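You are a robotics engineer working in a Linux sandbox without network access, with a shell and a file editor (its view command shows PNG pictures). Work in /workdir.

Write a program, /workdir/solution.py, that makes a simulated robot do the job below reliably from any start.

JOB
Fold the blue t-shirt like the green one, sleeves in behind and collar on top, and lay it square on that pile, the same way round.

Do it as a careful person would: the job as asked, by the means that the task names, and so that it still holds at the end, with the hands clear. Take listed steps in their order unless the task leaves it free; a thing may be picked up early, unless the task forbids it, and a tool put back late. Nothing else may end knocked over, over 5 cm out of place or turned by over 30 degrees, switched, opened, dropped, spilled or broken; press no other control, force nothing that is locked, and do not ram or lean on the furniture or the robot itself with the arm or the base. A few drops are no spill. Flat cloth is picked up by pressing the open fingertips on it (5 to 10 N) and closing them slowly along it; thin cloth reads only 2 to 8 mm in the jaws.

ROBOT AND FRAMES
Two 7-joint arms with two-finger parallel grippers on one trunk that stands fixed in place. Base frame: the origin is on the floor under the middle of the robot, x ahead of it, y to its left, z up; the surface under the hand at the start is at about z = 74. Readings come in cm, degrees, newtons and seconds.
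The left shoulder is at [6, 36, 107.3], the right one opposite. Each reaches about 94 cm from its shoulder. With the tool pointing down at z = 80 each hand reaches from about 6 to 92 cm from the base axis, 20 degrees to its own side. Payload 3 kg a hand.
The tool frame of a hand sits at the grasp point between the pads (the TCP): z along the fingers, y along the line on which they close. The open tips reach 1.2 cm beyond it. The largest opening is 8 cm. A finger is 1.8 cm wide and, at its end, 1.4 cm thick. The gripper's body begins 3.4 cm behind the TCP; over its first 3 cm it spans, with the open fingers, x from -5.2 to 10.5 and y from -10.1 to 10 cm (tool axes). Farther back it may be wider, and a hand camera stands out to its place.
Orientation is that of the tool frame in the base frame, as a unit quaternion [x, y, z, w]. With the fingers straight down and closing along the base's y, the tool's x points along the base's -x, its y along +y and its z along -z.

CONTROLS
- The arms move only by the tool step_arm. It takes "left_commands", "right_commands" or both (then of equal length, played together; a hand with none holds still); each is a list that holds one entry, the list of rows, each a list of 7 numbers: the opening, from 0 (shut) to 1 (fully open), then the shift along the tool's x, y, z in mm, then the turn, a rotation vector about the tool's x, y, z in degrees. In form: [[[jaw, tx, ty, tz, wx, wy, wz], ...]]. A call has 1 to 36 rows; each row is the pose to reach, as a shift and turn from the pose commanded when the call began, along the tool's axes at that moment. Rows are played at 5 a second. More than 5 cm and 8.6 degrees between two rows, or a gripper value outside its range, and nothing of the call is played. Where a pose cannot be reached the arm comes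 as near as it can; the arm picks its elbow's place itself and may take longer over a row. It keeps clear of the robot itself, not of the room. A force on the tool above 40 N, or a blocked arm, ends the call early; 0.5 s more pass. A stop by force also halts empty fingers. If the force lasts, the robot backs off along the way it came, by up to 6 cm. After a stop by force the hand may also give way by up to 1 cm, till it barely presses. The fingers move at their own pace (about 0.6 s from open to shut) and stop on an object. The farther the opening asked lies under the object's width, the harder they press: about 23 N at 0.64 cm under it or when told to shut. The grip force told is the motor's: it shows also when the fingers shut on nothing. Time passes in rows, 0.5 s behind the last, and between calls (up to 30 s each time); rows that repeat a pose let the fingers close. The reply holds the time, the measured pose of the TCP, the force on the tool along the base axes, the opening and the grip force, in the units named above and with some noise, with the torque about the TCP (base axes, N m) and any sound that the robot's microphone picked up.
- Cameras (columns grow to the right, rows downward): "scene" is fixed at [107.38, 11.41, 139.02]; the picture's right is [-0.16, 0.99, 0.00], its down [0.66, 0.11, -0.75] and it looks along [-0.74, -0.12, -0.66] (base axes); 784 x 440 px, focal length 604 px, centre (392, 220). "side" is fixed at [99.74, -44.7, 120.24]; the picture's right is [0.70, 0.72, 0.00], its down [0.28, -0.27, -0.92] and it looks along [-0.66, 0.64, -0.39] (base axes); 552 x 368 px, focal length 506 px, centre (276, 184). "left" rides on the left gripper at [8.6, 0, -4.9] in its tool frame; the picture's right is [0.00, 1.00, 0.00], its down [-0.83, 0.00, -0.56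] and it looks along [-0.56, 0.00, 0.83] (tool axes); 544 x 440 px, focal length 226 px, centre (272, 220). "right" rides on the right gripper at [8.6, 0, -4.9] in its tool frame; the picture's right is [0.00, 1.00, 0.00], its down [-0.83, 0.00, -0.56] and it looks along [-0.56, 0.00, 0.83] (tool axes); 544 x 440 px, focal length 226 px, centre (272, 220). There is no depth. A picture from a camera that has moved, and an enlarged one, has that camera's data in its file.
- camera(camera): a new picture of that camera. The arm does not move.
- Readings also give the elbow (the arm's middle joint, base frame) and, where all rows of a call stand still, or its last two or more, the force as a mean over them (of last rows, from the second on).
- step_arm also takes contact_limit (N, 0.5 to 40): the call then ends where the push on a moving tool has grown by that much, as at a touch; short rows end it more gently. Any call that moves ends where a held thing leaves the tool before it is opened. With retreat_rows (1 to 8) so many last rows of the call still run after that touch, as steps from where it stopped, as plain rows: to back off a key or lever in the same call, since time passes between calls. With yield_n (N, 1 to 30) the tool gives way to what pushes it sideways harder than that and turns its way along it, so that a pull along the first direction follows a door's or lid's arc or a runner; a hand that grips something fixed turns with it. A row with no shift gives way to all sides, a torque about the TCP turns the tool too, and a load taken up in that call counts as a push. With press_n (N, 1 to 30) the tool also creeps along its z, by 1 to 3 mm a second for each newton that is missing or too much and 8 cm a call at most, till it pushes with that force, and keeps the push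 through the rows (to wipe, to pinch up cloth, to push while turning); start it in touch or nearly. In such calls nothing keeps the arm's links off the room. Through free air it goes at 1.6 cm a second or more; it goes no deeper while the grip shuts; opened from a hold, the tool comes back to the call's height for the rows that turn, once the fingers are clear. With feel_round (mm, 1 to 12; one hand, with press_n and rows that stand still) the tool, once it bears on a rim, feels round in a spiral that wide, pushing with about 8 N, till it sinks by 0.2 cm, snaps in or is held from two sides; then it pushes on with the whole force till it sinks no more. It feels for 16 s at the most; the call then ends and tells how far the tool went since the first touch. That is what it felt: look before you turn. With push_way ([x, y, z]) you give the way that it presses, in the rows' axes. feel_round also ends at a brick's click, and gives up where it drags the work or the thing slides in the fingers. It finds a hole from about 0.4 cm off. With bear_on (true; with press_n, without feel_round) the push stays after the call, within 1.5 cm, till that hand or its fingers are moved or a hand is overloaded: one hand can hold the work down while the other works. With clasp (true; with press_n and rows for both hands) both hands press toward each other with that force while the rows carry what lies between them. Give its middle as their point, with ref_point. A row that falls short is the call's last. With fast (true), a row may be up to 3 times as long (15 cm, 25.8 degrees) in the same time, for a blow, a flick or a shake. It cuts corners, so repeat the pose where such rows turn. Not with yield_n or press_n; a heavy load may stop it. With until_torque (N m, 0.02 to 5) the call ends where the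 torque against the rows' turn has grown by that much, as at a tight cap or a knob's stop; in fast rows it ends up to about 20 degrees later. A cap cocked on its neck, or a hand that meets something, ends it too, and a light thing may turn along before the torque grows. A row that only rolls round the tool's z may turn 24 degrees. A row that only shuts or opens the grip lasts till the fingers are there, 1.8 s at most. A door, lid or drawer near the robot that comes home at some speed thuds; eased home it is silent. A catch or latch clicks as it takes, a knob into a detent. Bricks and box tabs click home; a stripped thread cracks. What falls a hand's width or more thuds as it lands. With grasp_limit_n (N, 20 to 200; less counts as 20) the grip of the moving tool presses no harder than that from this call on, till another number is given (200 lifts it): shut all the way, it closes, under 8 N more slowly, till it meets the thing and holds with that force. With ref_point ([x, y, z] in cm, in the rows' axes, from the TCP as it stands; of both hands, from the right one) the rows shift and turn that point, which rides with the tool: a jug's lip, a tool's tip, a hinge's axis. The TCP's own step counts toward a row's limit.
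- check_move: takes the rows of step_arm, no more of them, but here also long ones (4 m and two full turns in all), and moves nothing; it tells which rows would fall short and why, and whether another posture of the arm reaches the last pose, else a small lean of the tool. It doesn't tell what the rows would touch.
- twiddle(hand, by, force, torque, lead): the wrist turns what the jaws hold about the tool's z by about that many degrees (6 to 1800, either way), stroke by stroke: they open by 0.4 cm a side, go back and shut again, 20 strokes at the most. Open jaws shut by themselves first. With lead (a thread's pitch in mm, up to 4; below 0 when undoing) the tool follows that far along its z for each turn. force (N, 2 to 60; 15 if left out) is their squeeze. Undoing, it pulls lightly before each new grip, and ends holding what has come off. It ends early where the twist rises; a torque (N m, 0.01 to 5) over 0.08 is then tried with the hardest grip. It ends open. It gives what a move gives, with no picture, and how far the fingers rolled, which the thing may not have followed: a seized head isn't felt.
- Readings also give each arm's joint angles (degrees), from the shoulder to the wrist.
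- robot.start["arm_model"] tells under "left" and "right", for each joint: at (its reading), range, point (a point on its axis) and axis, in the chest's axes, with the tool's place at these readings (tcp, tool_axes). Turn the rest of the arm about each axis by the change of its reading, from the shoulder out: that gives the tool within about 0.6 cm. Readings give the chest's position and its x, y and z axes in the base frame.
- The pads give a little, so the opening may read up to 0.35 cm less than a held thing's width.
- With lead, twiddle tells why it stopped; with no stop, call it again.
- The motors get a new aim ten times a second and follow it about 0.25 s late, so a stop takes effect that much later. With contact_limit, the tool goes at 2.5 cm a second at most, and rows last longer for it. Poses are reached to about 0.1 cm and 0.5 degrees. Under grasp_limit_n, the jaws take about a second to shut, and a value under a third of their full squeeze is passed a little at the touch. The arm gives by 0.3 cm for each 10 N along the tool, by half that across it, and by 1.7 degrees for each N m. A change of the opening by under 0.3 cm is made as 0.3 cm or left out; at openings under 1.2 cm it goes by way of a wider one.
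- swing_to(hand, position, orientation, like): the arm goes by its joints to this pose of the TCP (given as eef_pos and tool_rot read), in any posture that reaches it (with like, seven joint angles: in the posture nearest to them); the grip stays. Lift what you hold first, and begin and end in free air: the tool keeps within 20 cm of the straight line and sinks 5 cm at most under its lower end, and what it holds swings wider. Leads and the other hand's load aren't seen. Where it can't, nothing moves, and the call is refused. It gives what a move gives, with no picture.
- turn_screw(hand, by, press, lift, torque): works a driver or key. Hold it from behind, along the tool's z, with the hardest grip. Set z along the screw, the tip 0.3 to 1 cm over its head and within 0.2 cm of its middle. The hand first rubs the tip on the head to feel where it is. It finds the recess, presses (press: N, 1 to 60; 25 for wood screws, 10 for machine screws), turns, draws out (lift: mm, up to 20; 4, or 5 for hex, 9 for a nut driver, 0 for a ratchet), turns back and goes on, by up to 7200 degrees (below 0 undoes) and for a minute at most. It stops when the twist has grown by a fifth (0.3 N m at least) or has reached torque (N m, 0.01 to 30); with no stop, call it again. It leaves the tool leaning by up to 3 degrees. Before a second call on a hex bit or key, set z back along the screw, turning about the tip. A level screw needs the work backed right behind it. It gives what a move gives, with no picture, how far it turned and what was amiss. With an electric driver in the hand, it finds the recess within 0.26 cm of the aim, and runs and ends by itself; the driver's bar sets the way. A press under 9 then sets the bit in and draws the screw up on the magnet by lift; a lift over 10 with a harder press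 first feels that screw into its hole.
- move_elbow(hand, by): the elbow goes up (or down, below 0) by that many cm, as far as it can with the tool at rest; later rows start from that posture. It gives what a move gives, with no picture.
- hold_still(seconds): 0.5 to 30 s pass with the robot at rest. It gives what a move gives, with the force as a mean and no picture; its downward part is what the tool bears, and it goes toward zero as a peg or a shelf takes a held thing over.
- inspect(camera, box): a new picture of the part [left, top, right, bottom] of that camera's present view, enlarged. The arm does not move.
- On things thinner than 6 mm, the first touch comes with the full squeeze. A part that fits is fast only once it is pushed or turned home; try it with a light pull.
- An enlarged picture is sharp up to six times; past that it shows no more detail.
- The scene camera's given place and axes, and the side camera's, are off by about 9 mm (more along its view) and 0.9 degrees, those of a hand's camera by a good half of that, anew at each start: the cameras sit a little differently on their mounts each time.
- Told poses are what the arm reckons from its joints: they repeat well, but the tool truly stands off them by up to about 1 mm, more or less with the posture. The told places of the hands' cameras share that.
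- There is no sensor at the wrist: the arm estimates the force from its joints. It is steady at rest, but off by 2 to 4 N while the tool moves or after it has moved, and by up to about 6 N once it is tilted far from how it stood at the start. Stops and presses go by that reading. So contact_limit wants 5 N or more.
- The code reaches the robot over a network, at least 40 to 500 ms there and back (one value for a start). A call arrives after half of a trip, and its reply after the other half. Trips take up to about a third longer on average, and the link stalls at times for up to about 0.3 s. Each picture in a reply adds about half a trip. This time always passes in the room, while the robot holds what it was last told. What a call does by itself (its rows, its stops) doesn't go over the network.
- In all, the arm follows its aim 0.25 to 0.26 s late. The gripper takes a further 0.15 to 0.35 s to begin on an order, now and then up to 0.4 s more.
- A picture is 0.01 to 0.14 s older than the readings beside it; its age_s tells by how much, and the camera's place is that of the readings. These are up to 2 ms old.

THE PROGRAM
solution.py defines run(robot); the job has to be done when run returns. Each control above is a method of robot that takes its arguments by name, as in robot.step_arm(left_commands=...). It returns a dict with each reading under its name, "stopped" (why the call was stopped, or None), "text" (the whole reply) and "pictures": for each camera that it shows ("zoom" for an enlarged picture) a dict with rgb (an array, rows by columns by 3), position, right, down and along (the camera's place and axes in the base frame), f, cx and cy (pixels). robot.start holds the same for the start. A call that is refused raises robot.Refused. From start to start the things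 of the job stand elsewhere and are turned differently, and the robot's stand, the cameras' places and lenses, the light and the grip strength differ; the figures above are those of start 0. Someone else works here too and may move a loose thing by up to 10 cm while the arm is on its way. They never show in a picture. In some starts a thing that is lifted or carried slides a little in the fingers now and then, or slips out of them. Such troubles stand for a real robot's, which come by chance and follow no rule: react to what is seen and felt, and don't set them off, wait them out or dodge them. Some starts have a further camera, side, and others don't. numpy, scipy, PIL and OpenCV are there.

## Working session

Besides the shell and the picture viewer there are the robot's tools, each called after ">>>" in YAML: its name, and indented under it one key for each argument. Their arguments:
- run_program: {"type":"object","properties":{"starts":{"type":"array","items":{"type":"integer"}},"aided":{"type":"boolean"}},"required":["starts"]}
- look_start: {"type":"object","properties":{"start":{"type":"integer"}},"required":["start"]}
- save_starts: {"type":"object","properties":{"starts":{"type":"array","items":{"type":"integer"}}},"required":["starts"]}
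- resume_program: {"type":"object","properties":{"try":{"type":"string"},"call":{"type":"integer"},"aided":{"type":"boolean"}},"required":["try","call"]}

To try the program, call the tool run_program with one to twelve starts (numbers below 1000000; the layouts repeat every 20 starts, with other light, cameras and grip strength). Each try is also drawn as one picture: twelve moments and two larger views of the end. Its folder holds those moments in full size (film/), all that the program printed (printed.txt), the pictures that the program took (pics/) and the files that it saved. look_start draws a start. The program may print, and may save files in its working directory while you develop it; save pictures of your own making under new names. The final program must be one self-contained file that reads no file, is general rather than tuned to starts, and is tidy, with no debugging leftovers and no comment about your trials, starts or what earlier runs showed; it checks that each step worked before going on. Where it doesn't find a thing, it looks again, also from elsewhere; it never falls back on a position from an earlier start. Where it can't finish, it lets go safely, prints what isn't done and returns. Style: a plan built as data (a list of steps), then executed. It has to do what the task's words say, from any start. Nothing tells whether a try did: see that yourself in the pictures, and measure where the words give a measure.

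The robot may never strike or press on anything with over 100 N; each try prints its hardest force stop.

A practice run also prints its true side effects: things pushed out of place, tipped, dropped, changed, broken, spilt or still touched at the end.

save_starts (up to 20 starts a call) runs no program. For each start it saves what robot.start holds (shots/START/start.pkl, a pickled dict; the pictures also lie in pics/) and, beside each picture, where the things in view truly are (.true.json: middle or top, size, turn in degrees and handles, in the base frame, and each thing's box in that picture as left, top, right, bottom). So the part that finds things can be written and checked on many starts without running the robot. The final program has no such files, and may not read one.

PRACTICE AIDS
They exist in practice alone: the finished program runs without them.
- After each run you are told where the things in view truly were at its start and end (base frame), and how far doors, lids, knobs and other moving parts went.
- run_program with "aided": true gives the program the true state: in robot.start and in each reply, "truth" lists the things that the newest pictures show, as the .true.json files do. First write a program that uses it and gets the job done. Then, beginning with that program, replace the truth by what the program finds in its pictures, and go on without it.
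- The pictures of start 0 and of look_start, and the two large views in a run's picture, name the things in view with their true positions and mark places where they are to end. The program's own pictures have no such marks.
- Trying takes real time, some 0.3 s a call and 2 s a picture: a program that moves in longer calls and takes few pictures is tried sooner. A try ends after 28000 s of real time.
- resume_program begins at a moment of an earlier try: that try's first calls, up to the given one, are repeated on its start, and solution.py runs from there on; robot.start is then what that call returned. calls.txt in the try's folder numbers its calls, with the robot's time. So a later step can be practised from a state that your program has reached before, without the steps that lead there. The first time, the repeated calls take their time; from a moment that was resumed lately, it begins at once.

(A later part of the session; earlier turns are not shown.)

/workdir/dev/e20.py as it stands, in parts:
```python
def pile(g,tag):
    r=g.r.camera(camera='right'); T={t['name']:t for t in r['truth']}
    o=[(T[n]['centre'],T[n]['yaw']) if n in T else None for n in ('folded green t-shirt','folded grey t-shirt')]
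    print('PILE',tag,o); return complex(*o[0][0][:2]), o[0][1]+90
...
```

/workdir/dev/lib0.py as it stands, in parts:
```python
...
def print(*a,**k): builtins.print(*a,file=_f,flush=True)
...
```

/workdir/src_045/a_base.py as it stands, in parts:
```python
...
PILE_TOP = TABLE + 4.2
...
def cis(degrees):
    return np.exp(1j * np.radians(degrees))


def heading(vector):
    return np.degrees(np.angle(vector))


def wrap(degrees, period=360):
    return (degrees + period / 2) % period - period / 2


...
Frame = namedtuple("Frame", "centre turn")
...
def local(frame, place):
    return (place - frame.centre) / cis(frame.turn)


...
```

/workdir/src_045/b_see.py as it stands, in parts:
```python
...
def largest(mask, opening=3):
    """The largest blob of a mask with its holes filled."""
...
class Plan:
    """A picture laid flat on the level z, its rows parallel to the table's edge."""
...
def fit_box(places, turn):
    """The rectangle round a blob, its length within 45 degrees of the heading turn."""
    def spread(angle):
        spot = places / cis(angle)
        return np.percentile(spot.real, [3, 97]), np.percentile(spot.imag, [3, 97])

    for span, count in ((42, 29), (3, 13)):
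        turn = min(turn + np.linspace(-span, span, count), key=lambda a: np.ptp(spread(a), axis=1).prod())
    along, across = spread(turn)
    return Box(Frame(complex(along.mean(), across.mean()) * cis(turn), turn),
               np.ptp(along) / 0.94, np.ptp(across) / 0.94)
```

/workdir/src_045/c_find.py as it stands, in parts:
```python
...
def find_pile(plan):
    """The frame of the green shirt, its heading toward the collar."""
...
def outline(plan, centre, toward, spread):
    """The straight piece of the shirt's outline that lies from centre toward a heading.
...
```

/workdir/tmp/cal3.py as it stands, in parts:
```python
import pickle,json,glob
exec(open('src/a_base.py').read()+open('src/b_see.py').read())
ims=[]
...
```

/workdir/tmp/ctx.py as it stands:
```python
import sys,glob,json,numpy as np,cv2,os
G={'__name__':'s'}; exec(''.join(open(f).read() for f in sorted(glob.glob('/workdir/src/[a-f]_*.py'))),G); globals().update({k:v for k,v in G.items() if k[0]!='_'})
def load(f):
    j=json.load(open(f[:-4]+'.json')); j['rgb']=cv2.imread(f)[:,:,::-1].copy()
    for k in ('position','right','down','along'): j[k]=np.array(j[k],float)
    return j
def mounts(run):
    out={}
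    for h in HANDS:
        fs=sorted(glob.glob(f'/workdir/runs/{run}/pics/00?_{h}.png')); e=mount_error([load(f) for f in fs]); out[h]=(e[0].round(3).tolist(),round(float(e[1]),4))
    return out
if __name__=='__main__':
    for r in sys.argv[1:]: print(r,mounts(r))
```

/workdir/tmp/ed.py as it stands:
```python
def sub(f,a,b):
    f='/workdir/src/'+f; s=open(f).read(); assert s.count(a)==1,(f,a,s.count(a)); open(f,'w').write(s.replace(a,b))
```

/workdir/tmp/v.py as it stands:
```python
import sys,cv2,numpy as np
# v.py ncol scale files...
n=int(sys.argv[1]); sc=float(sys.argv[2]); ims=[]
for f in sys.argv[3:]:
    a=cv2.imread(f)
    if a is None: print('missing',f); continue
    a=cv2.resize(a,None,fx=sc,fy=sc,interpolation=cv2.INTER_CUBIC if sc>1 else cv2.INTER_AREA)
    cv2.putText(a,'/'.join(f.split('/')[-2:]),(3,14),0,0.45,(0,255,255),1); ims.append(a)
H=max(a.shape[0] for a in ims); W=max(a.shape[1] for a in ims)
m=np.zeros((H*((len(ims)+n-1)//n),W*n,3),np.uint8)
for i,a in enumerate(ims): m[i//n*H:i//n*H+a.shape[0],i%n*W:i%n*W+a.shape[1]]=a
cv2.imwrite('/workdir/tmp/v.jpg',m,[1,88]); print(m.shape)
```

>>> run_program:
  starts: [111,131,151,171,101,103,109,110,112,115,116,119]

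```text
start 111: the program ran to its end; ended at 826 s after 450 calls; force stops 0; side effects: wh tee is still touched; picture: runs/045_start111/film.png
truly, at the start (base frame, cm): blue t-shirt middle [50.5, -47.7, 76.6], its own corners (two of the hem, then the upper outer ends) [[50.6, -49.6, 74.1], [54.4, -44.1, 74.1], [56.8, -40.6, 74.5], [46.5, -56.8, 74.1]], the middle of its top edge [60.9, -42.9, 74.1], 24% lying open; folded green t-shirt middle [21.7, -77.9, 77.1], turned -119.0 degrees; folded grey t-shirt middle [23.2, -77.7, 75.0], turned -122.0 degrees
truly, at the end (base frame, cm): blue t-shirt middle [58.7, -31.7, 74.5], its own corners (two of the hem, then the upper outer ends) [[62.2, -48.4, 74.2], [45.1, -27.2, 73.9], [49.4, -20.1, 65.1], [70.0, -45.5, 74.1]], the middle of its top edge [50.3, -38.0, 75.3], 42% lying open; tub middle [89.4, -30.4, 76.5], turned -137.0 degrees

start 131: the program ran to its end; ended at 795 s after 425 calls; force stops 0; side effects: wh pile was pushed out of place; picture: runs/045_start131/film.png
truly, at the start (base frame, cm): blue t-shirt middle [50.5, -47.7, 76.6], its own corners (two of the hem, then the upper outer ends) [[50.6, -49.6, 74.1], [54.4, -44.1, 74.1], [56.8, -40.6, 74.5], [46.5, -56.8, 74.1]], the middle of its top edge [60.9, -42.9, 74.1], 24% lying open
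truly, at the end (base frame, cm): blue t-shirt middle [37.4, -52.8, 79.7], its own corners (two of the hem, then the upper outer ends) [[43.9, -60.2, 78.3], [41.4, -62.8, 79.2], [43.0, -51.4, 79.9], [38.5, -53.9, 78.3]], the middle of its top edge [42.9, -61.0, 80.3], 25% lying open; folded green t-shirt middle [39.5, -52.8, 77.1], turned -142.0 degrees; folded grey t-shirt middle [39.9, -53.6, 75.0], turned -143.0 degrees; tub middle [89.3, -31.0, 76.5], turned -136.0 degrees; wooden peg middle [40.7, -86.6, 74.8], turned -55.0 degrees

start 151: the program ran to its end; ended at 463 s after 226 calls; force stops 0; side effects: none; picture: runs/045_start151/film.png
truly, at the start (base frame, cm): blue t-shirt middle [50.5, -47.7, 76.6], its own corners (two of the hem, then the upper outer ends) [[50.6, -49.6, 74.1], [54.4, -44.1, 74.1], [56.8, -40.6, 74.5], [46.5, -56.8, 74.1]], the middle of its top edge [60.9, -42.9, 74.1], 24% lying open
truly, at the end (base frame, cm): blue t-shirt middle [20.3, -77.8, 79.7], its own corners (two of the hem, then the upper outer ends) [[31.3, -80.4, 78.3], [22.6, -84.3, 79.8], [24.2, -75.8, 80.5], [22.5, -79.2, 78.2]], the middle of its top edge [29.0, -83.4, 79.5], 26% lying open; folded green t-shirt middle [22.0, -77.5, 77.1], turned -121.0 degrees; folded grey t-shirt middle [23.2, -77.7, 75.0], turned -121.0 degrees; wooden peg middle [40.7, -86.6, 74.8], turned -55.0 degrees

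start 171: the program ran to its end; ended at 831 s after 434 calls; force stops 0; side effects: wh tee is still touched; picture: runs/045_start171/film.png
truly, at the start (base frame, cm): blue t-shirt middle [50.4, -47.7, 76.6], its own corners (two of the hem, then the upper outer ends) [[50.6, -49.6, 74.1], [54.4, -44.1, 74.1], [56.8, -40.7, 74.5], [46.5, -56.8, 74.1]], the middle of its top edge [60.9, -42.9, 74.1], 24% lying open; folded green t-shirt middle [21.6, -77.9, 77.1], turned -119.0 degrees; folded grey t-shirt middle [23.1, -77.7, 75.0], turned -122.0 degrees; wooden peg middle [40.6, -86.6, 74.8], turned -55.0 degrees
truly, at the end (base frame, cm): blue t-shirt middle [56.5, -40.4, 75.1], its own corners (two of the hem, then the upper outer ends) [[46.3, -56.9, 74.0], [52.6, -38.6, 74.2], [57.9, -23.0, 76.4], [62.0, -55.3, 74.1]], the middle of its top edge [58.2, -40.9, 75.5], 47% lying open; wooden peg middle [40.6, -86.6, 74.8], turned -55.0 degrees; folded grey t-shirt middle [23.1, -77.5, 75.0], turned -118.0 degrees; folded green t-shirt middle [22.1, -77.4, 77.1], turned -117.0 degrees

start 101: the program ran to its end; ended at 786 s after 322 calls; force stops 0; side effects: none; picture: runs/045_start101/film.png
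truly, at the start (base frame, cm): blue t-shirt middle [68.4, 0.4, 76.6], its own corners (two of the hem, then the upper outer ends) [[70.2, -0.2, 74.1], [66.5, 5.3, 74.1], [64.0, 8.8, 74.5], [75.5, -6.5, 74.1]], the middle of its top edge [67.6, 11.8, 74.1], 24% lying open; folded green t-shirt middle [69.9, -35.3, 77.1], turned -66.0 degrees; folded grey t-shirt middle [70.6, -34.7, 75.0], turned -68.0 degrees; wooden peg middle [90.0, -27.5, 74.8], turned -10.0 degrees
truly, at the end (base frame, cm): blue t-shirt middle [62.2, 8.4, 74.8], its own corners (two of the hem, then the upper outer ends) [[71.0, 25.4, 74.2], [71.5, -6.4, 74.2], [62.9, -11.4, 74.1], [65.4, 22.9, 74.5]], the middle of its top edge [73.5, 7.6, 74.2], 50% lying open; folded green t-shirt middle [69.9, -35.3, 77.1], turned -66.0 degrees; folded grey t-shirt middle [70.6, -34.7, 75.0], turned -68.0 degrees; tub middle [85.0, 45.5, 76.5], turned -90.0 degrees; wooden peg middle [90.0, -27.5, 74.8], turned -10.0 degrees

start 103: the program ran to its end; ended at 378 s after 163 calls; force stops 0; side effects: none; picture: runs/045_start103/film.png
truly, at the start (base frame, cm): blue t-shirt middle [69.4, 1.4, 76.6], its own corners (two of the hem, then the upper outer ends) [[71.2, 0.8, 74.1], [67.5, 6.4, 74.1], [65.1, 9.8, 74.5], [76.4, -5.6, 74.1]], the middle of its top edge [68.7, 12.8, 74.1], 24% lying open; folded green t-shirt middle [73.4, -36.4, 77.1], turned -82.0 degrees; folded grey t-shirt middle [74.6, -35.4, 75.0], turned -85.0 degrees
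truly, at the end (base frame, cm): blue t-shirt middle [72.8, -37.0, 79.4], its own corners (two of the hem, then the upper outer ends) [[80.8, -34.8, 78.3], [83.3, -37.7, 78.7], [73.8, -32.4, 79.3], [74.2, -35.5, 78.2]], the middle of its top edge [83.5, -35.7, 78.8], 27% lying open; folded green t-shirt middle [73.4, -36.2, 77.1], turned -82.0 degrees; folded grey t-shirt middle [74.5, -35.3, 75.0], turned -84.0 degrees

start 109: the program ran to its end; ended at 342 s after 147 calls; force stops 0; side effects: none; picture: runs/045_start109/film.png
truly, at the start (base frame, cm): blue t-shirt middle [71.2, -7.7, 76.6], its own corners (two of the hem, then the upper outer ends) [[72.6, -9.0, 74.1], [71.7, -2.4, 74.1], [71.1, 1.8, 74.5], [74.5, -17.1, 74.1]], the middle of its top edge [75.7, 2.9, 74.1], 24% lying open; folded green t-shirt middle [68.8, -48.3, 77.1], turned -106.0 degrees; folded grey t-shirt middle [69.8, -48.2, 75.0], turned -109.0 degrees
truly, at the end (base frame, cm): blue t-shirt middle [68.0, -48.9, 79.5], its own corners (two of the hem, then the upper outer ends) [[76.3, -50.6, 78.3], [74.7, -54.4, 79.2], [71.5, -44.3, 79.8], [68.4, -49.0, 78.9]], the middle of its top edge [78.4, -52.0, 78.7], 27% lying open; folded green t-shirt middle [68.7, -48.2, 77.1], turned -104.0 degrees; folded grey t-shirt middle [69.5, -48.6, 75.0], turned -106.0 degrees

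start 110: the program ran to its end; ended at 293 s after 130 calls; force stops 0; side effects: none; picture: runs/045_start110/film.png
truly, at the start (base frame, cm): blue t-shirt middle [76.2, -3.7, 76.6], its own corners (two of the hem, then the upper outer ends) [[77.7, -4.8, 74.1], [76.0, 1.6, 74.1], [74.8, 5.7, 74.5], [80.5, -12.6, 74.1]], the middle of its top edge [79.2, 7.4, 74.1], 24% lying open; folded green t-shirt middle [73.4, -30.9, 77.1], turned -86.0 degrees; folded grey t-shirt middle [74.6, -30.3, 75.0], turned -89.0 degrees
truly, at the end (base frame, cm): blue t-shirt middle [73.1, -31.6, 79.5], its own corners (two of the hem, then the upper outer ends) [[80.4, -27.8, 78.5], [82.5, -32.8, 79.2], [73.9, -26.2, 79.1], [76.9, -33.3, 78.2]], the middle of its top edge [84.6, -32.8, 78.8], 28% lying open; folded green t-shirt middle [73.4, -30.6, 77.1], turned -86.0 degrees; folded grey t-shirt middle [74.5, -30.2, 75.0], turned -88.0 degrees

start 112: the program ran to its end; ended at 309 s after 130 calls; force stops 0; side effects: none; picture: runs/045_start112/film.png
truly, at the start (base frame, cm): blue t-shirt middle [67.7, 12.1, 76.6], its own corners (two of the hem, then the upper outer ends) [[69.2, 11.1, 74.1], [67.2, 17.4, 74.1], [65.8, 21.4, 74.5], [72.5, 3.5, 74.1]], the middle of its top edge [70.1, 23.3, 74.1], 24% lying open; folded green t-shirt middle [69.0, -34.9, 77.1], turned -114.0 degrees; folded grey t-shirt middle [69.9, -34.4, 75.0], turned -117.0 degrees
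truly, at the end (base frame, cm): blue t-shirt middle [68.3, -36.0, 79.5], its own corners (two of the hem, then the upper outer ends) [[78.6, -38.2, 78.3], [75.7, -40.7, 78.3], [72.9, -34.0, 79.5], [69.6, -35.7, 78.2]], the middle of its top edge [78.4, -39.8, 78.6], 28% lying open; folded green t-shirt middle [69.1, -35.2, 77.1], turned -115.0 degrees; folded grey t-shirt middle [69.9, -35.0, 75.0], turned -117.0 degrees

start 115: the program ran to its end; ended at 346 s after 147 calls; force stops 0; side effects: none; picture: runs/045_start115/film.png
truly, at the start (base frame, cm): blue t-shirt middle [72.9, -0.2, 76.6], its own corners (two of the hem, then the upper outer ends) [[74.6, -1.1, 74.1], [72.2, 5.1, 74.1], [70.6, 9.0, 74.5], [78.2, -8.5, 74.1]], the middle of its top edge [74.8, 11.2, 74.1], 24% lying open; folded green t-shirt middle [72.8, -34.4, 77.1], turned -90.0 degrees; folded grey t-shirt middle [73.8, -34.1, 75.0], turned -93.0 degrees
truly, at the end (base frame, cm): blue t-shirt middle [71.7, -35.0, 79.4], its own corners (two of the hem, then the upper outer ends) [[80.6, -34.4, 78.3], [81.4, -37.8, 78.3], [74.5, -30.3, 79.1], [72.9, -36.0, 78.5]], the middle of its top edge [82.7, -35.7, 78.8], 27% lying open; folded green t-shirt middle [73.0, -34.2, 77.1], turned -92.0 degrees; folded grey t-shirt middle [73.9, -34.2, 75.0], turned -93.0 degrees

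start 116: the program ran to its end; ended at 591 s after 263 calls; force stops 0; side effects: none; picture: runs/045_start116/film.png
truly, at the start (base frame, cm): blue t-shirt middle [67.0, -19.3, 76.6], its own corners (two of the hem, then the upper outer ends) [[68.9, -19.2, 74.1], [63.6, -15.2, 74.1], [60.2, -12.7, 74.5], [75.9, -23.6, 74.1]], the middle of its top edge [62.6, -8.7, 74.1], 24% lying open; folded green t-shirt middle [69.9, -43.5, 77.1], turned -80.0 degrees; folded grey t-shirt middle [71.0, -42.3, 75.0], turned -83.0 degrees; wooden peg middle [90.0, -47.5, 74.8], turned -10.0 degrees
truly, at the end (base frame, cm): blue t-shirt middle [69.1, -43.9, 79.4], its own corners (two of the hem, then the upper outer ends) [[78.2, -41.7, 78.3], [79.7, -46.8, 79.0], [70.1, -39.4, 79.8], [70.0, -43.6, 78.3]], the middle of its top edge [80.2, -43.2, 78.8], 28% lying open; folded green t-shirt middle [69.9, -43.2, 77.1], turned -82.0 degrees; folded grey t-shirt middle [71.0, -42.2, 75.0], turned -83.0 degrees

start 119: the program ran to its end; ended at 416 s after 186 calls; force stops 0; side effects: none; picture: runs/045_start119/film.png
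truly, at the start (base frame, cm): blue t-shirt middle [69.6, -7.1, 76.6], its own corners (two of the hem, then the upper outer ends) [[71.2, -8.2, 74.1], [69.3, -1.8, 74.1], [68.0, 2.2, 74.5], [74.2, -15.9, 74.1]], the middle of its top edge [72.4, 4.0, 74.1], 24% lying open; tub middle [85.0, 35.5, 76.5], turned -90.0 degrees; folded green t-shirt middle [68.9, -44.9, 77.1], turned -69.0 degrees; folded grey t-shirt middle [69.7, -44.0, 75.0], turned -72.0 degrees
truly, at the end (base frame, cm): blue t-shirt middle [69.2, -45.8, 79.7], its own corners (two of the hem, then the upper outer ends) [[78.0, -40.9, 78.3], [78.0, -46.4, 79.1], [69.8, -41.7, 80.8], [71.0, -42.9, 78.2]], the middle of its top edge [79.5, -43.1, 79.4], 27% lying open; folded green t-shirt middle [68.7, -44.9, 77.1], turned -72.0 degrees; folded grey t-shirt middle [69.5, -44.2, 75.0], turned -73.0 degrees
```

```bash
cd /workdir; python3 tmp/sum.py 045 | sed -E 's/(t[lr]\.[0-9]+ )(t[lr]\.[0-9]+ )(t[lr]\.[0-9]+)/\3/g; s/([SMHP]l\.[0-9]+\/r\.[0-9]+ ){2}([SMHP]l)/\2/g'; python3 tmp/edges.py 045
```

```text
045_start101 tl.41 >38 tl.44 >34 tl.44 >43 tr.37 [fit7 0.87] Sl.41/r.41 [hem8-] FAIL(the shirt's lower half does not lie flat) [fit9 1.29] FAIL(the shirt does not lie flat enough to tell its corners) ->1 @1147
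    tl.37 >40 tl.67 tl.70 tl.33 >33 tl.41 >37 tl.48 >42 tl.63 tl.52 >40 tl.44 >41 tl.52 >39 tl.48 >36 tl.44 >43 tr.33 [fit26 1.32] FAIL(the shirt does not lie flat enough to tell its corners) ->1 @3383
    tl.37 >32 tl.41 >43 tr.30 [fit32 0.73] Sl.63/r.41 [hem33-] FAIL(the shirt's lower half does not lie flat) [fit34 0.83] ->2 @4005 Sl.63/r.41 [hem35+] Ml.41/r.41 [body38+] Hl.41/r.41 [ 4506] Traceback (most r [ 4506] END
045_start103 tl.28 >39 tl.43 >36 tl.43 >35 tl.37 >39 tl.31 >42 tr.37 [fit9 0.49] Sl.43/r.56 [hem10+] Ml.40/r.37 [body11+] Hl.40/r.37 [half12+] [half14+] Pl.53/r.65 [neat16 []] [ 2497] END
045_start109 tl.45 >38 tl.42 >35 tl.48 >46 tr.45 [fit7 0.67] Sl.28/r.42 [hem8+] Ml.42/r.48 [body10+] Hl.45/r.34 [half11+] [half13+] Pl.59/r.70 [neat15 []] [ 2036] END
045_start110 tl.72 >38 tl.42 >46 tr.42 [fit6 0.46] Sl.45/r.26 [hem7+] Ml.42/r.34 [body8+] Hl.35/r.43 [half9+] [half11+] Pl.64/r.64 [neat13 []] [ 1762] END
045_start111 tr.47 >37 tr.46 >38 tr.32 >49 >51 tl.65 >46 tr.38 [fit10 0.88] Sl.44/r.36 [hem11-] FAIL(the shirt's lower half does not lie flat) [fit12 0.9] ->2 @1303 Sl.42/r.44 [hem13-] FAIL(the shirt's lower half does not lie flat) ->1 @1504
    tr.30 >45 >48 tl.51 >40 tr.44 [fit19 1.41] FAIL(the shirt does not lie flat enough to tell its corners) ->1 @1918
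    tr.40 >42 tr.44 >44 >46 tl.32 >42 tr.40 [fit26 1.46] FAIL(the shirt does not lie flat enough to tell its corners) ->1 @2659
    tr.21 >42 tr.32 >43 >45 tl.65 >40 tr.42 [fit33 0.55] FAIL(the shirt does not lie flat enough to tell its corners) ->1 @3280
    tr.40 >43 >45 tl.70 >42 tr.67 [fit39 1.08] FAIL(the shirt does not lie flat enough to tell its corners) ->1 @3753
    tr.42 >44 >46 tl.61 >41 tr.40 [fit45 0.67] Sl.47/r.49 [hem46+] Ml.46/r.40 [body47+] Hl.38/r.38 [ 4507] Traceback (most r [ 4507] END
045_start112 tl.61 >38 tl.24 >47 tr.54 [fit6 0.6] Sl.41/r.37 [hem7+] Ml.37/r.41 [body8+] Hl.44/r.48 [half9+] [half11+] Pl.78/r.75 [neat13 []] [ 1790] END
045_start115 tl.67 >39 tl.48 >36 tl.38 >43 tr.48 [fit7 0.77] Sl.72/r.41 [hem8+] Ml.43/r.46 [body10+] Hl.43/r.46 [half11+] [half13+] Pl.74/r.77 [neat15 []] [ 2059] END
045_start116 tl.28 >38 tl.69 tl.45 >37 tl.49 >40 tl.60 tl.73 tl.51 >39 tl.75 tl.42 >35 tl.80 tl.70 tl.47 >30 tl.45 >41 tr.62 [fit23 0.63] Sl.42/r.41 [hem24+] Ml.42/r.47 [body26+] Hl.36/r.52 [half27+] [half29+] Pl.59/r.69 [neat31 []] [ 3457] END
045_start119 tl.56 >38 tl.60 tl.40 >35 tl.78 tl.44 >38 tl.48 >43 tr.56 [fit12 0.56] Sl.42/r.38 [hem13+] Ml.40/r.40 [body15+] Hl.42/r.36 [half16+] [half18+] Pl.70/r.46 Pr.84 Pr.84 Pr.72 [neat20 []] [ 2676] END
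045_start131 tr.31 >39 tr.47 >43 >48 tl.68 >42 tr.47 [fit9 0.78] Sl.47/r.47 [hem10+] FAIL(the left hand would not reach the shirt's right side) ->1 @1136
    tr.47 >34 tr.59 tr.71 tr.43 >30 tr.74 tr.40 >30 tr.50 >37 tr.62 tr.25 >44 >46 tl.56 >44 tr.22 [fit24 0.69] Sl.47/r.50 [hem25+] Ml.50/r.43 >43 FAIL(the shirt lies with its back up) ->1 @3307
    tr.28 >52 >54 tl.56 >46 tr.40 [fit32 0.53] Sl.37/r.50 [hem33+] Ml.43/r.50 [body34+] Hl.34/r.43 [half35+] [half37+] Pl.62/r.59 [neat39 []] [ 4501] Traceback (most r [ 4501] END
045_start151 tr.34 >37 tr.81 tr.42 >38 tr.39 >42 tr.39 >45 >47 tl.64 >45 tr.28 [fit12 0.51] Sl.42/r.42 [hem13+] Ml.39/r.45 [body14+] Hl.42/r.39 [half15+] [half17+] Pl.70/r.70 [neat19 []] [ 2708] END
045_start171 tr.44 >37 tr.44 >36 tr.50 >39 tr.68 tr.62 tr.42 >35 tr.62 tr.46 >47 >49 tl.64 >44 tr.36 [fit15 0.88] Sl.90/r.40 [hem16-] FAIL(the shirt's lower half does not lie flat) [fit17 1.57] FAIL(the shirt does not lie flat enough to tell its corners) ->1 @2071
    tr.40 >44 >46 tl.42 >42 tr.42 [fit23 0.67] Sl.42/r.56 [hem24+] FAIL(the left hand would not reach the shirt's right side) ->1 @2936
    tr.44 >43 >47 tl.60 >43 tr.40 [fit30 0.61] Sl.62/r.40 [hem31+] Ml.40/r.40 [body32+] Hl.36/r.36 [half33+] [half35-] FAIL(the shirt is not folded in half neatly) [half36-] FAIL(the shirt is not folded in half neatly) ->1 @3893
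    tr.68 >38 tr.40 >42 tr.42 >41 tr.44 >42 tr.40 tr.40 [ 4517] Traceback (most r [ 4517] END
045_start103 half 0 pile (73.5-22.4j) -6.0 fold,collar,right,left [ 0.4 -1.6 -0.5 -1. ] turn 0.0 box (-0.7-0.8j) 20.5x18.3 print -0.6 pleat 0.0 []
045_start109 half -180 pile (71-25j) -6.0 fold,collar,right,left [ 0.4 -0.8 -0.9 -0.4] turn 2.0 box (-0.4-0.8j) 20.7x18.8 print -1.1 pleat 0.0 []
045_start110 half 0 pile (73.3-23.4j) -6.0 fold,collar,right,left [ 0.4 -0.9 -0.6 -1. ] turn 6.0 box (-0.5-0.9j) 20.9x18.3 print -0.6 pleat 0.0 []
045_start112 half 0 pile (72.1-24.7j) -6.5 fold,collar,right,left [ 0.8 -1.2 -1.1 -1.1] turn 0.5 box (-0.3-1.2j) 20.7x18.7 print -0.0 pleat 0.7 []
045_start115 half -180 pile (73.4-22.3j) -6.0 fold,collar,right,left [-0.3 -1.6 -0.7 -0.7] turn 6.0 box (-1.2-0.8j) 20.6x18.9 print -0.3 pleat 0.0 []
045_start116 half 0 pile (69.4-25.4j) -6.5 fold,collar,right,left [ 0.2 -1.8 -0.7 -0.3] turn 6.5 box (-0.8-0.6j) 20.6x18.9 print -0.6 pleat 0.2 []
045_start119 half -180 pile (67-27.1j) -7.0 fold,collar,right,left [ 1.2  0.2 -1.3 -1.1] turn 2.5 box (0.5-1.4j) 21.3x18.8 print -0.5 pleat 0.0 []
045_start131 half -135 pile (39.3-52.9j) -51.5 fold,collar,right,left [-0.6 -2.  -1.  -2.2] turn 4.0 box (-1.3-1.9j) 21.0x17.2 print 0.4 pleat 0.0 []
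045_start151 half -135 pile (42.1-51.6j) -53.0 fold,collar,right,left [-0.1 -2.7 -0.7 -1.5] turn 3.0 box (-1.5-1.4j) 20.0x17.6 print 0.6 pleat 0.8 ['its edges are off', 'its size is off']
mean [ 0.26 -1.37 -0.83 -1.04  3.39] sd [0.51 0.78 0.25 0.55 2.27] 9
```

```bash
cd /workdir && R=runs/045_start; python3 tmp/v.py 5 1.7 ${R}103/see016.png ${R}109/see015.png ${R}110/see013.png ${R}112/see013.png ${R}115/see015.png ${R}116/see031.png ${R}119/see020.png ${R}131/see039.png ${R}151/see019.png ${R}151/plan018.png; python3 - <<'EOF'
import json,glob
for t in json.load(open(glob.glob('/workdir/shots/0/pics/*scene.true.json')[0]))['things']: print(t)
EOF
```

```text
(816, 2210, 3)
{'name': 'blue t-shirt', 'centre': [68.2, 2.8, 76.6], 'corners': [[56.6, 4.1, 74.5], [63.6, -6.2, 77.1], [79.7, -4.3, 74.7], [69.4, 14.2, 74.8]], 'top_z': 81.3, 'own_corners': [[70.1, 2.5, 74.1], [65.6, 7.4, 74.1], [62.8, 10.6, 74.5], [76.1, -3.2, 74.1]], 'lies_open': 0.24, 'neck': [66.0, 14.0, 74.1], 'box': [292, 336, 495, 440]}
{'name': 'folded green t-shirt', 'centre': [67.4, -37.0, 77.1], 'size': [18.9, 22.9, 2.1], 'yaw': -96.0, 'tilt': 0, 'foot_top_z': [76.1, 78.2], 'box': [0, 284, 176, 440]}
{'name': 'folded grey t-shirt', 'centre': [68.4, -37.3, 75.0], 'size': [18.9, 22.9, 2.1], 'yaw': -99.0, 'tilt': 0, 'foot_top_z': [73.8, 76.2], 'box': [0, 318, 183, 440]}
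```

View /workdir/tmp/v.jpg

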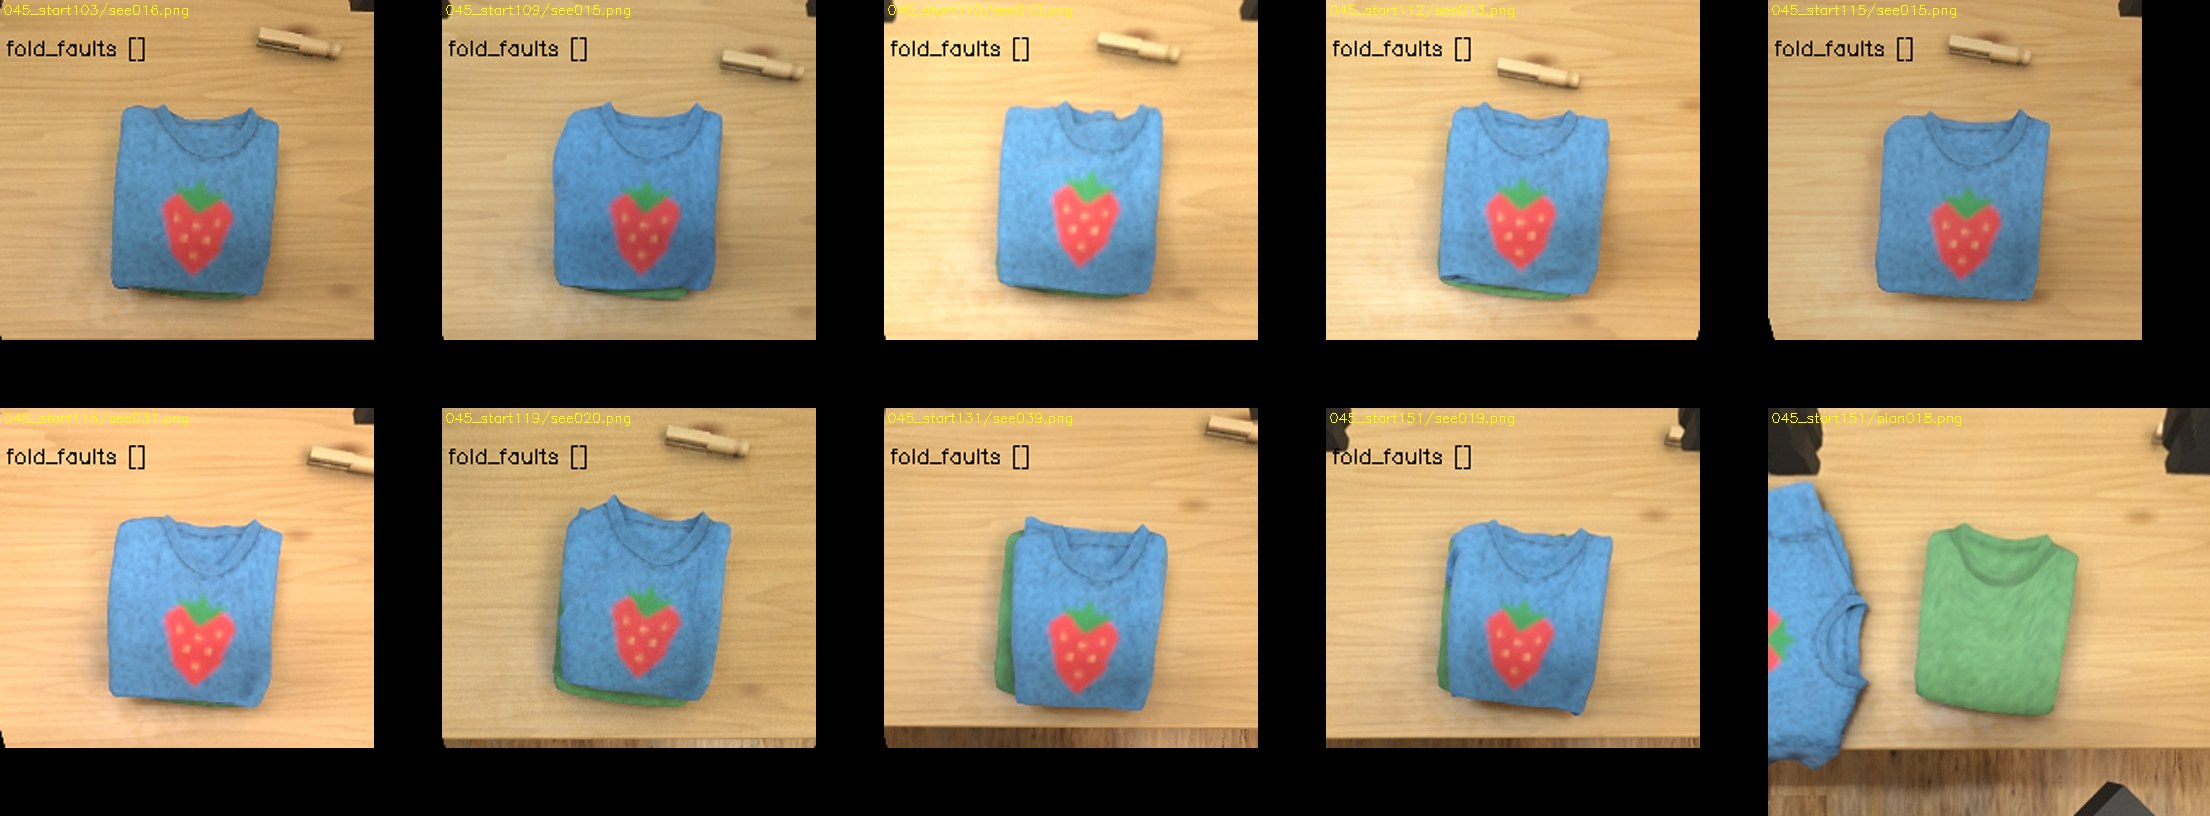

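```bash
cd /workdir && R=runs/045_start; python3 tmp/v.py 5 0.95 ${R}171/see0{33,35,36,15,16}.png ${R}111/see0{10,11,13,19,26,33,39}.png ${R}101/see0{07,08,26,32,33,34,35}.png ${R}131/see009.png; grep -n "find_half\|push_pile\|working_push" runs/045_start171/log.txt | cut -c1-200 | tail -22
```

```text
(988, 1900, 3)
421:[ 3680] SEE working_push (31 -26.5 10)
441:[ 3809] SEE find_half ((65.9-26.1j) -133.8)
448:[ 3813] SEE working_push (33 -28.5 5)
449:[ 3815] 653s swing swing<push_pile<fetch_pile r:[15.7,-90.2,92.0]F[-1,0,-2]w8.00q[-103,22,21,113,4,64,-148] 
450:[ 3816] 654s step_ push_pile<fetch_pile<run r:[15.7,-90.2,84.0]F[1,0,-2]w8.00q[-101,30,19,113,2,55,-148] 
453:[ 3821] 659s step_ push_pile<fetch_pile<run r:[15.7,-90.2,75.7]F[-1,0,0]w8.00q[-100,40,18,111,-1,47,-147] 
456:[ 3830] 665s step_ push_pile<fetch_pile<run r:[33.2,-57.7,75.9]F[0,0,-3]w8.00q[-96,29,50,161,35,-3,-120] 
459:[ 3833] 668s step_ push_pile<fetch_pile<run r:[29.9,-60.0,92.1]F[1,2,-1]w8.00q[-106,-35,58,162,63,58,-133] 
465:[ 3840] SEE find_half None
475:[ 3849] SEE find_half None
484:[ 3858] 691s swing swing<push_pile<return_pile r:[52.7,-42.7,92.0]F[0,0,-1]w8.00q[-9,11,7,126,-20,65,-27] 
485:[ 3858] 692s step_ push_pile<return_pile<clear_pile r:[52.6,-42.8,84.1]F[-2,4,-1]w8.00q[-8,20,6,127,-23,56,-23] 
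488:[ 3865] 697s step_ push_pile<return_pile<clear_pile r:[52.6,-42.7,75.7]F[0,2,-2]w8.00q[-9,32,5,124,-27,48,-18] 
491:[ 3882] 704s step_ push_pile<return_pile<clear_pile r:[26.2,-67.5,75.8]F[2,2,-2]w8.00q[-26,23,-30,149,-100,13,-19] 
494:[ 3886] 706s step_ push_pile<return_pile<clear_pile r:[28.0,-63.9,92.0]F[0,3,-1]w8.00q[-21,-20,-27,165,-61,40,-62] 
```

View /workdir/tmp/v.jpg

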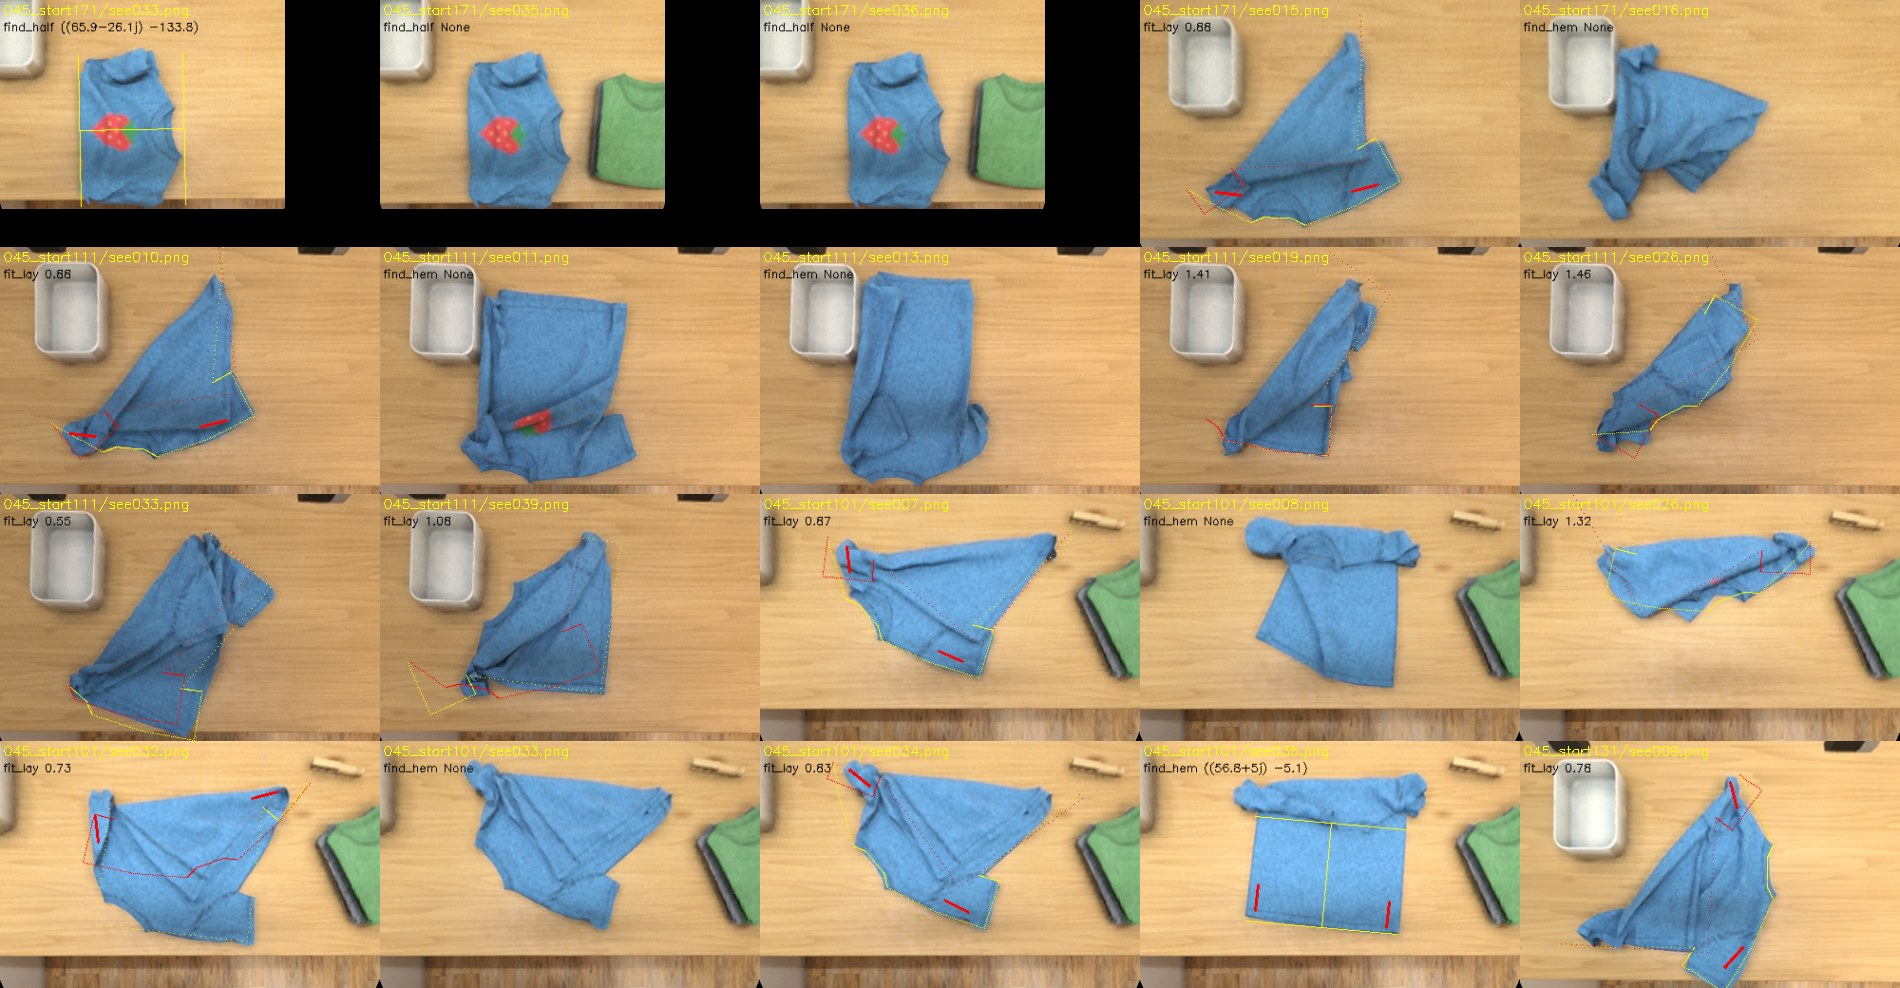

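```bash
cd /workdir && cat > tmp/cal.py <<'EOF'
exec(open('/workdir/tmp/ctx.py').read().split("if __name__")[0])
import pickle,re
for run in sorted(glob.glob('/workdir/runs/045_start*')):
    n=int(run.split('start')[-1]); table=Frame(51*cis(-45),-45) if n%20==11 else Frame(51,0)
    log=open(run+'/log.txt').read()
    m=re.findall(r'PIC (p\d+) look<locate_pile<see_both',log); k=re.findall(r'PIC (p\d+) look<see_neat',log); h=re.findall(r'PIC (p\d+) look<see_home',log)
    if not m or not k: continue
    p=pickle.load(open(f'{run}/{m[-1]}.pkl','rb'))
    c=complex(re.findall(r'SEE find_pile \(\(([^)]*)\)',log)[-1])
    pl=Plan(p,table,c,PILE_TOP-0.2,(24,26)); pile=find_pile(pl)
    o=local(pile,pl.places[largest(pl.masks['green'],5)])
    eg=np.r_[np.percentile(o.real,[.3,99.7]),np.percentile(o.imag,[.3,99.7])]
    pl=Plan(pickle.load(open(f'{run}/{k[-1]}.pkl','rb')),table,c,PILE_TOP+1.5,(20,22)); o=local(pile,pl.places[pl.shirt])
    eb=np.r_[np.percentile(o.real,[.3,99.7]),np.percentile(o.imag,[.3,99.7])]
    fold=outline(pl,pile.centre,pile.turn+180,6)[0]; l=outline(pl,pile.centre,pile.turn+90,7)[0]; r=outline(pl,pile.centre,pile.turn-90,7)[0]
    print(n,'green',eg.round(1),'blue',eb.round(1),'diff',(eb-eg).round(1),'full',np.round([o.real.min(),o.real.max(),o.imag.min(),o.imag.max()],1),'turns fold,l,r',np.round(wrap(np.array([fold.turn-180,l.turn-90,r.turn+90])-pile.turn),0),'pile turn',pile.turn)
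EOF
python3 tmp/cal.py
```

```text
103 green [-11.5   9.5  -8.7   8.8] blue [-11.2  10.1 -10.    8.6] diff [ 0.4  0.6 -1.3 -0.2] full [-11.5  10.8 -10.2   8.7] turns fold,l,r [3. 2. 1.] pile turn -6.5
109 green [-11.6   9.5  -8.8   8.8] blue [-11.1  10.7 -10.3   9. ] diff [ 0.5  1.2 -1.5  0.3] full [-11.3  11.3 -10.7   9.3] turns fold,l,r [5. 5. 2.] pile turn -5.5
110 green [-11.6   9.3  -8.7   8.7] blue [-11.   10.8 -10.1   8.6] diff [ 0.5  1.5 -1.5 -0.1] full [-11.2  11.3 -10.4   8.8] turns fold,l,r [1. 3. 2.] pile turn -6.0
112 green [-11.6   9.4  -8.7   8.8] blue [-10.7  10.2 -10.5   8.3] diff [ 0.9  0.8 -1.7 -0.5] full [-10.9  10.6 -10.7   8.4] turns fold,l,r [1. 2. 1.] pile turn -7.0
115 green [-11.5   9.2  -8.7   8.8] blue [-11.8  10.  -10.3   8.9] diff [-0.2  0.8 -1.6  0.1] full [-12.1  10.7 -10.6   9.2] turns fold,l,r [3. 3. 2.] pile turn -7.0
116 green [-11.8   9.6  -9.3   8.9] blue [-11.6   9.8 -10.5   9.1] diff [ 0.2  0.2 -1.2  0.2] full [-12.   10.2 -11.1   9.3] turns fold,l,r [-4. -3. -5.] pile turn 0.0
119 green [-11.6   9.5  -8.8   8.8] blue [-10.2  11.5 -10.7   8.2] diff [ 1.3  2.  -1.8 -0.6] full [-10.4  12.3 -10.9   8.4] turns fold,l,r [0. 4. 0.] pile turn -6.5
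131 green [-11.6   9.3  -8.8   8.7] blue [-12.    9.4 -10.4   7.2] diff [-0.4  0.1 -1.6 -1.5] full [-12.2   9.9 -10.6   7.5] turns fold,l,r [ 3.  5. -1.] pile turn -51.5
151 green [-11.6   9.3  -8.8   8.7] blue [-11.6   9.1 -10.4   8.1] diff [-0.  -0.2 -1.7 -0.6] full [-11.9   9.6 -10.6   8.4] turns fold,l,r [ 0.  5. -0.] pile turn -52.0
```

```bash
cd /workdir && cat > tmp/cal2.py <<'EOF'
exec(open('/workdir/tmp/ctx.py').read().split("if __name__")[0])
import pickle,re
truth={}
for n in range(20):
    for f in glob.glob(f'/workdir/shots/{n}/pics/*.true.json'):
        for t in json.load(open(f))['things']:
            if 'green' in t['name']: truth[n]=t
out=[]
for run in sorted(glob.glob('/workdir/runs/0[34]?_start*')):
    if not os.path.exists(run+'/log.txt'): continue
    n=int(run.split('start')[-1]); table=Frame(51*cis(-45),-45) if n%20==11 else Frame(51,0)
    log=open(run+'/log.txt').read()
    m=re.findall(r'PIC (p\d+) look<locate_pile<fetch_pile',log)
    if not m or not os.path.exists(f'{run}/{m[0]}.pkl'): continue
    t=truth[n%20]; c=complex(*t['centre'][:2])
    pl=Plan(pickle.load(open(f'{run}/{m[0]}.pkl','rb')),table,c,PILE_TOP-0.2,(24,26)); pile=find_pile(pl)
    if pile is None or abs(pile.centre-c)>2: print(run,'far',pile); continue
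    z=pl.places[largest(pl.masks['green'],5)]; z=z-z.mean(); tt=t['yaw']+90
    a=wrap(heading(-(z**4).mean())/4-tt,90)
    out.append([wrap(pile.turn-tt),a,local(Frame(c,tt),pile.centre).real,local(Frame(c,tt),pile.centre).imag])
out=np.array(out); print(len(out),out.mean(0).round(2),out.std(0).round(2),abs(out).max(0).round(2)); print(out[:,0].round(1)); print(out[:,1].round(1))
EOF
python3 tmp/cal2.py; grep -h "SEE find_pile" runs/045_start116/log.txt
```

```text
38 [ 0.61 -0.07  0.25  0.09] [1.06 0.38 0.22 0.2 ] [3.   0.94 0.63 0.5 ]
[ 0.   2.   1.   1.   0.   1.  -1.   0.5  0.5  1.   0.5  1.   0.5  2.
  1.   0.  -1.   3.  -1.   0.5 -0.5  2.5  0.   1.   0.   1.   0.  -0.5
  2.   2.   0.5  0.5  1.  -0.5  0.5 -2.   2.5  0.5]
[-0.2  0.1  0.2 -0.1 -0.2 -0.4  0.  -0.4 -0.1  0.3 -0.1 -0.6  0.2  0.7
  0.2  0.2 -0.9  0.4  0.3  0.2 -0.5 -0.   0.1 -0.9 -0.7 -0.1  0.2 -0.3
  0.2 -0.6 -0.3 -0.6  0.1  0.   0.2 -0.   0.5  0.3]
[    7] SEE find_pile ((70.1-43j) 9.0)
[ 3047] SEE find_pile ((70-43.2j) 10.5)
[ 3073] SEE find_pile ((69.5-25.8j) -6.0)
```

```bash
cd /workdir && cat > tmp/e47.py <<'EOF'
import sys; sys.path.insert(0,'/workdir/tmp')
from ed import sub
sub('b_see.py','''    def spread(angle):
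        spot = places / cis(angle)
        return np.percentile(spot.real, [3, 97]), np.percentile(spot.imag, [3, 97])

    for span, count in ((42, 29), (3, 13)):
        turn = min(turn + np.linspace(-span, span, count), key=lambda a: np.ptp(spread(a), axis=1).prod())
    along, across = spread(turn)
''','''    corners = heading(np.mean((places - places.mean()) ** 4)) / 4
    turn += wrap(corners + 45 - turn, 90)
    spots = places / cis(turn)
    along, across = np.percentile([spots.real, spots.imag], [3, 97], axis=1).T
''')
EOF
python3 tmp/e47.py; python3 tmp/cal2.py | head -1; python3 tmp/edges.py 045 042 | cut -c1-210 | sed -E 's/(-?[0-9]+\.[0-9])[0-9]{5,}/\1/'
```

```text
38 [-0.07 -0.07  0.25  0.07] [0.38 0.38 0.21 0.2 ] [0.94 0.94 0.62 0.48]
045_start103 half 0 pile (73.5-22.4j) -7.0 fold,collar,right,left [ 0.3 -1.5 -0.5 -0.9] turn 3.0 box (-0.7-0.8j) 20.5x18.3 print -0.5 pleat 0.0 []
045_start109 half -180 pile (71-25.1j) -6.6 fold,collar,right,left [ 0.3 -0.7 -0.9 -0.4] turn 5.4 box (-0.4-0.8j) 20.6x18.9 print -0.9 pleat 0.1 []
045_start110 half 0 pile (73.3-23.4j) -6.7 fold,collar,right,left [ 0.4 -0.8 -0.6 -0.9] turn 3.1 box (-0.5-0.8j) 21.0x18.3 print -0.7 pleat 0.0 []
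045_start112 half 0 pile (72.1-24.7j) -6.9 fold,collar,right,left [ 0.8 -1.1 -1.1 -1.1] turn 1.8 box (-0.3-1.2j) 20.7x18.7 print 0.1 pleat 0.7 []
045_start115 half -180 pile (73.4-22.4j) -7.0 fold,collar,right,left [-0.3 -1.5 -0.8 -0.6] turn 4.1 box (-1.2-0.8j) 20.8x18.9 print -0.5 pleat 0.0 []
045_start116 half 0 pile (69.4-25.4j) -7.7 fold,collar,right,left [ 0.1 -1.6 -0.8 -0.2] turn 3.3 box (-0.9-0.6j) 20.7x19.0 print -0.9 pleat 0.1 []
045_start119 half -180 pile (67-27.1j) -7.4 fold,collar,right,left [ 1.2  0.2 -1.3 -1.1] turn 0.7 box (0.5-1.3j) 21.4x18.8 print -0.7 pleat 0.0 []
045_start131 half -135 pile (39.3-52.9j) -52.3 fold,collar,right,left [-0.6 -2.  -1.  -2.2] turn 3.6 box (-1.3-1.9j) 21.0x17.2 print 0.3 pleat 0.0 []
045_start151 half -135 pile (42.1-51.6j) -53.4 fold,collar,right,left [-0.1 -2.6 -0.7 -1.4] turn 2.6 box (-1.5-1.4j) 20.0x17.6 print 0.5 pleat 0.8 ['its edges are off', 'its size is off']
042_start51 half -135 pile (42.6-51.8j) -53.1 fold,collar,right,left [ 0.5 -1.1 -0.3 -0.6] turn 0.8 box (-0.4-0.4j) 21.0x18.4 print -0.3 pleat 0.2 []
042_start71 half -135 pile (40.4-53.1j) -53.8 fold,collar,right,left [ 0.2 -1.4 -1.  -1.1] turn 0.3 box (-0.7-1j) 20.7x18.5 print -0.2 pleat 3.8 ['it has a pleat']
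042_start81 half 0 pile (68.1-24.2j) -0.6 fold,collar,right,left [ 0.5 -2.1 -0.1 -2.6] turn -0.3 box (-0.9-1.3j) 20.1x16.1 print 0.2 pleat 1.8 ['its edges are off', 'its size is off']
042_start81 half 0 pile (69.5-25j) -6.1 fold,collar,right,left [ 0.3 -1.9 -0.5 -1. ] turn -1.4 box (-1-0.7j) 20.1x18.3 print -0.9 pleat 5.6 ['it has a pleat']
042_start83 half 0 pile (73.8-23.1j) -7.5 fold,collar,right,left [-0.1 -1.1 -0.3 -0.1] turn 2.7 box (-0.7-0.2j) 21.2x19.0 print -1.0 pleat 0.0 []
042_start89 half -180 pile (75.7-22.6j) -7.1 fold,collar,right,left [ 1.6  0.7 -0.6 -1.5] turn 2.1 box (1.2-1.1j) 21.1x17.4 print 0.3 pleat 0.8 []
042_start90 half -180 pile (73.5-23j) -7.5 fold,collar,right,left [-0.5 -0.7 -0.7 -0.9] turn 6.8 box (-0.6-0.6j) 20.9x18.6 print 0.0 pleat 0.7 []
042_start95 half -180 pile (75.1-21.9j) -7.3 fold,collar,right,left [ 2.5  1.7 -0.2 -1.1] turn 2.9 box (1.8-0.7j) 21.5x17.9 print -0.0 pleat 0.0 ['its edges are off']
042_start98 half 0 pile (68.1-26.1j) -5.4 fold,collar,right,left [ 1.  -1.   0.4 -1. ] turn 3.9 box (-0.2-0.2j) 19.9x17.2 print -0.1 pleat 0.3 []
042_start99 half 0 pile (67.7-28.2j) -6.9 fold,collar,right,left [ 0.6 -1.2  0.2 -1.9] turn -1.7 box (-0.6-0.8j) 20.6x16.7 print 0.7 pleat 0.0 []
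mean [ 0.45 -1.04 -0.57 -1.09  2.3 ] sd [0.72 0.99 0.44 0.62 2.13] 19
```

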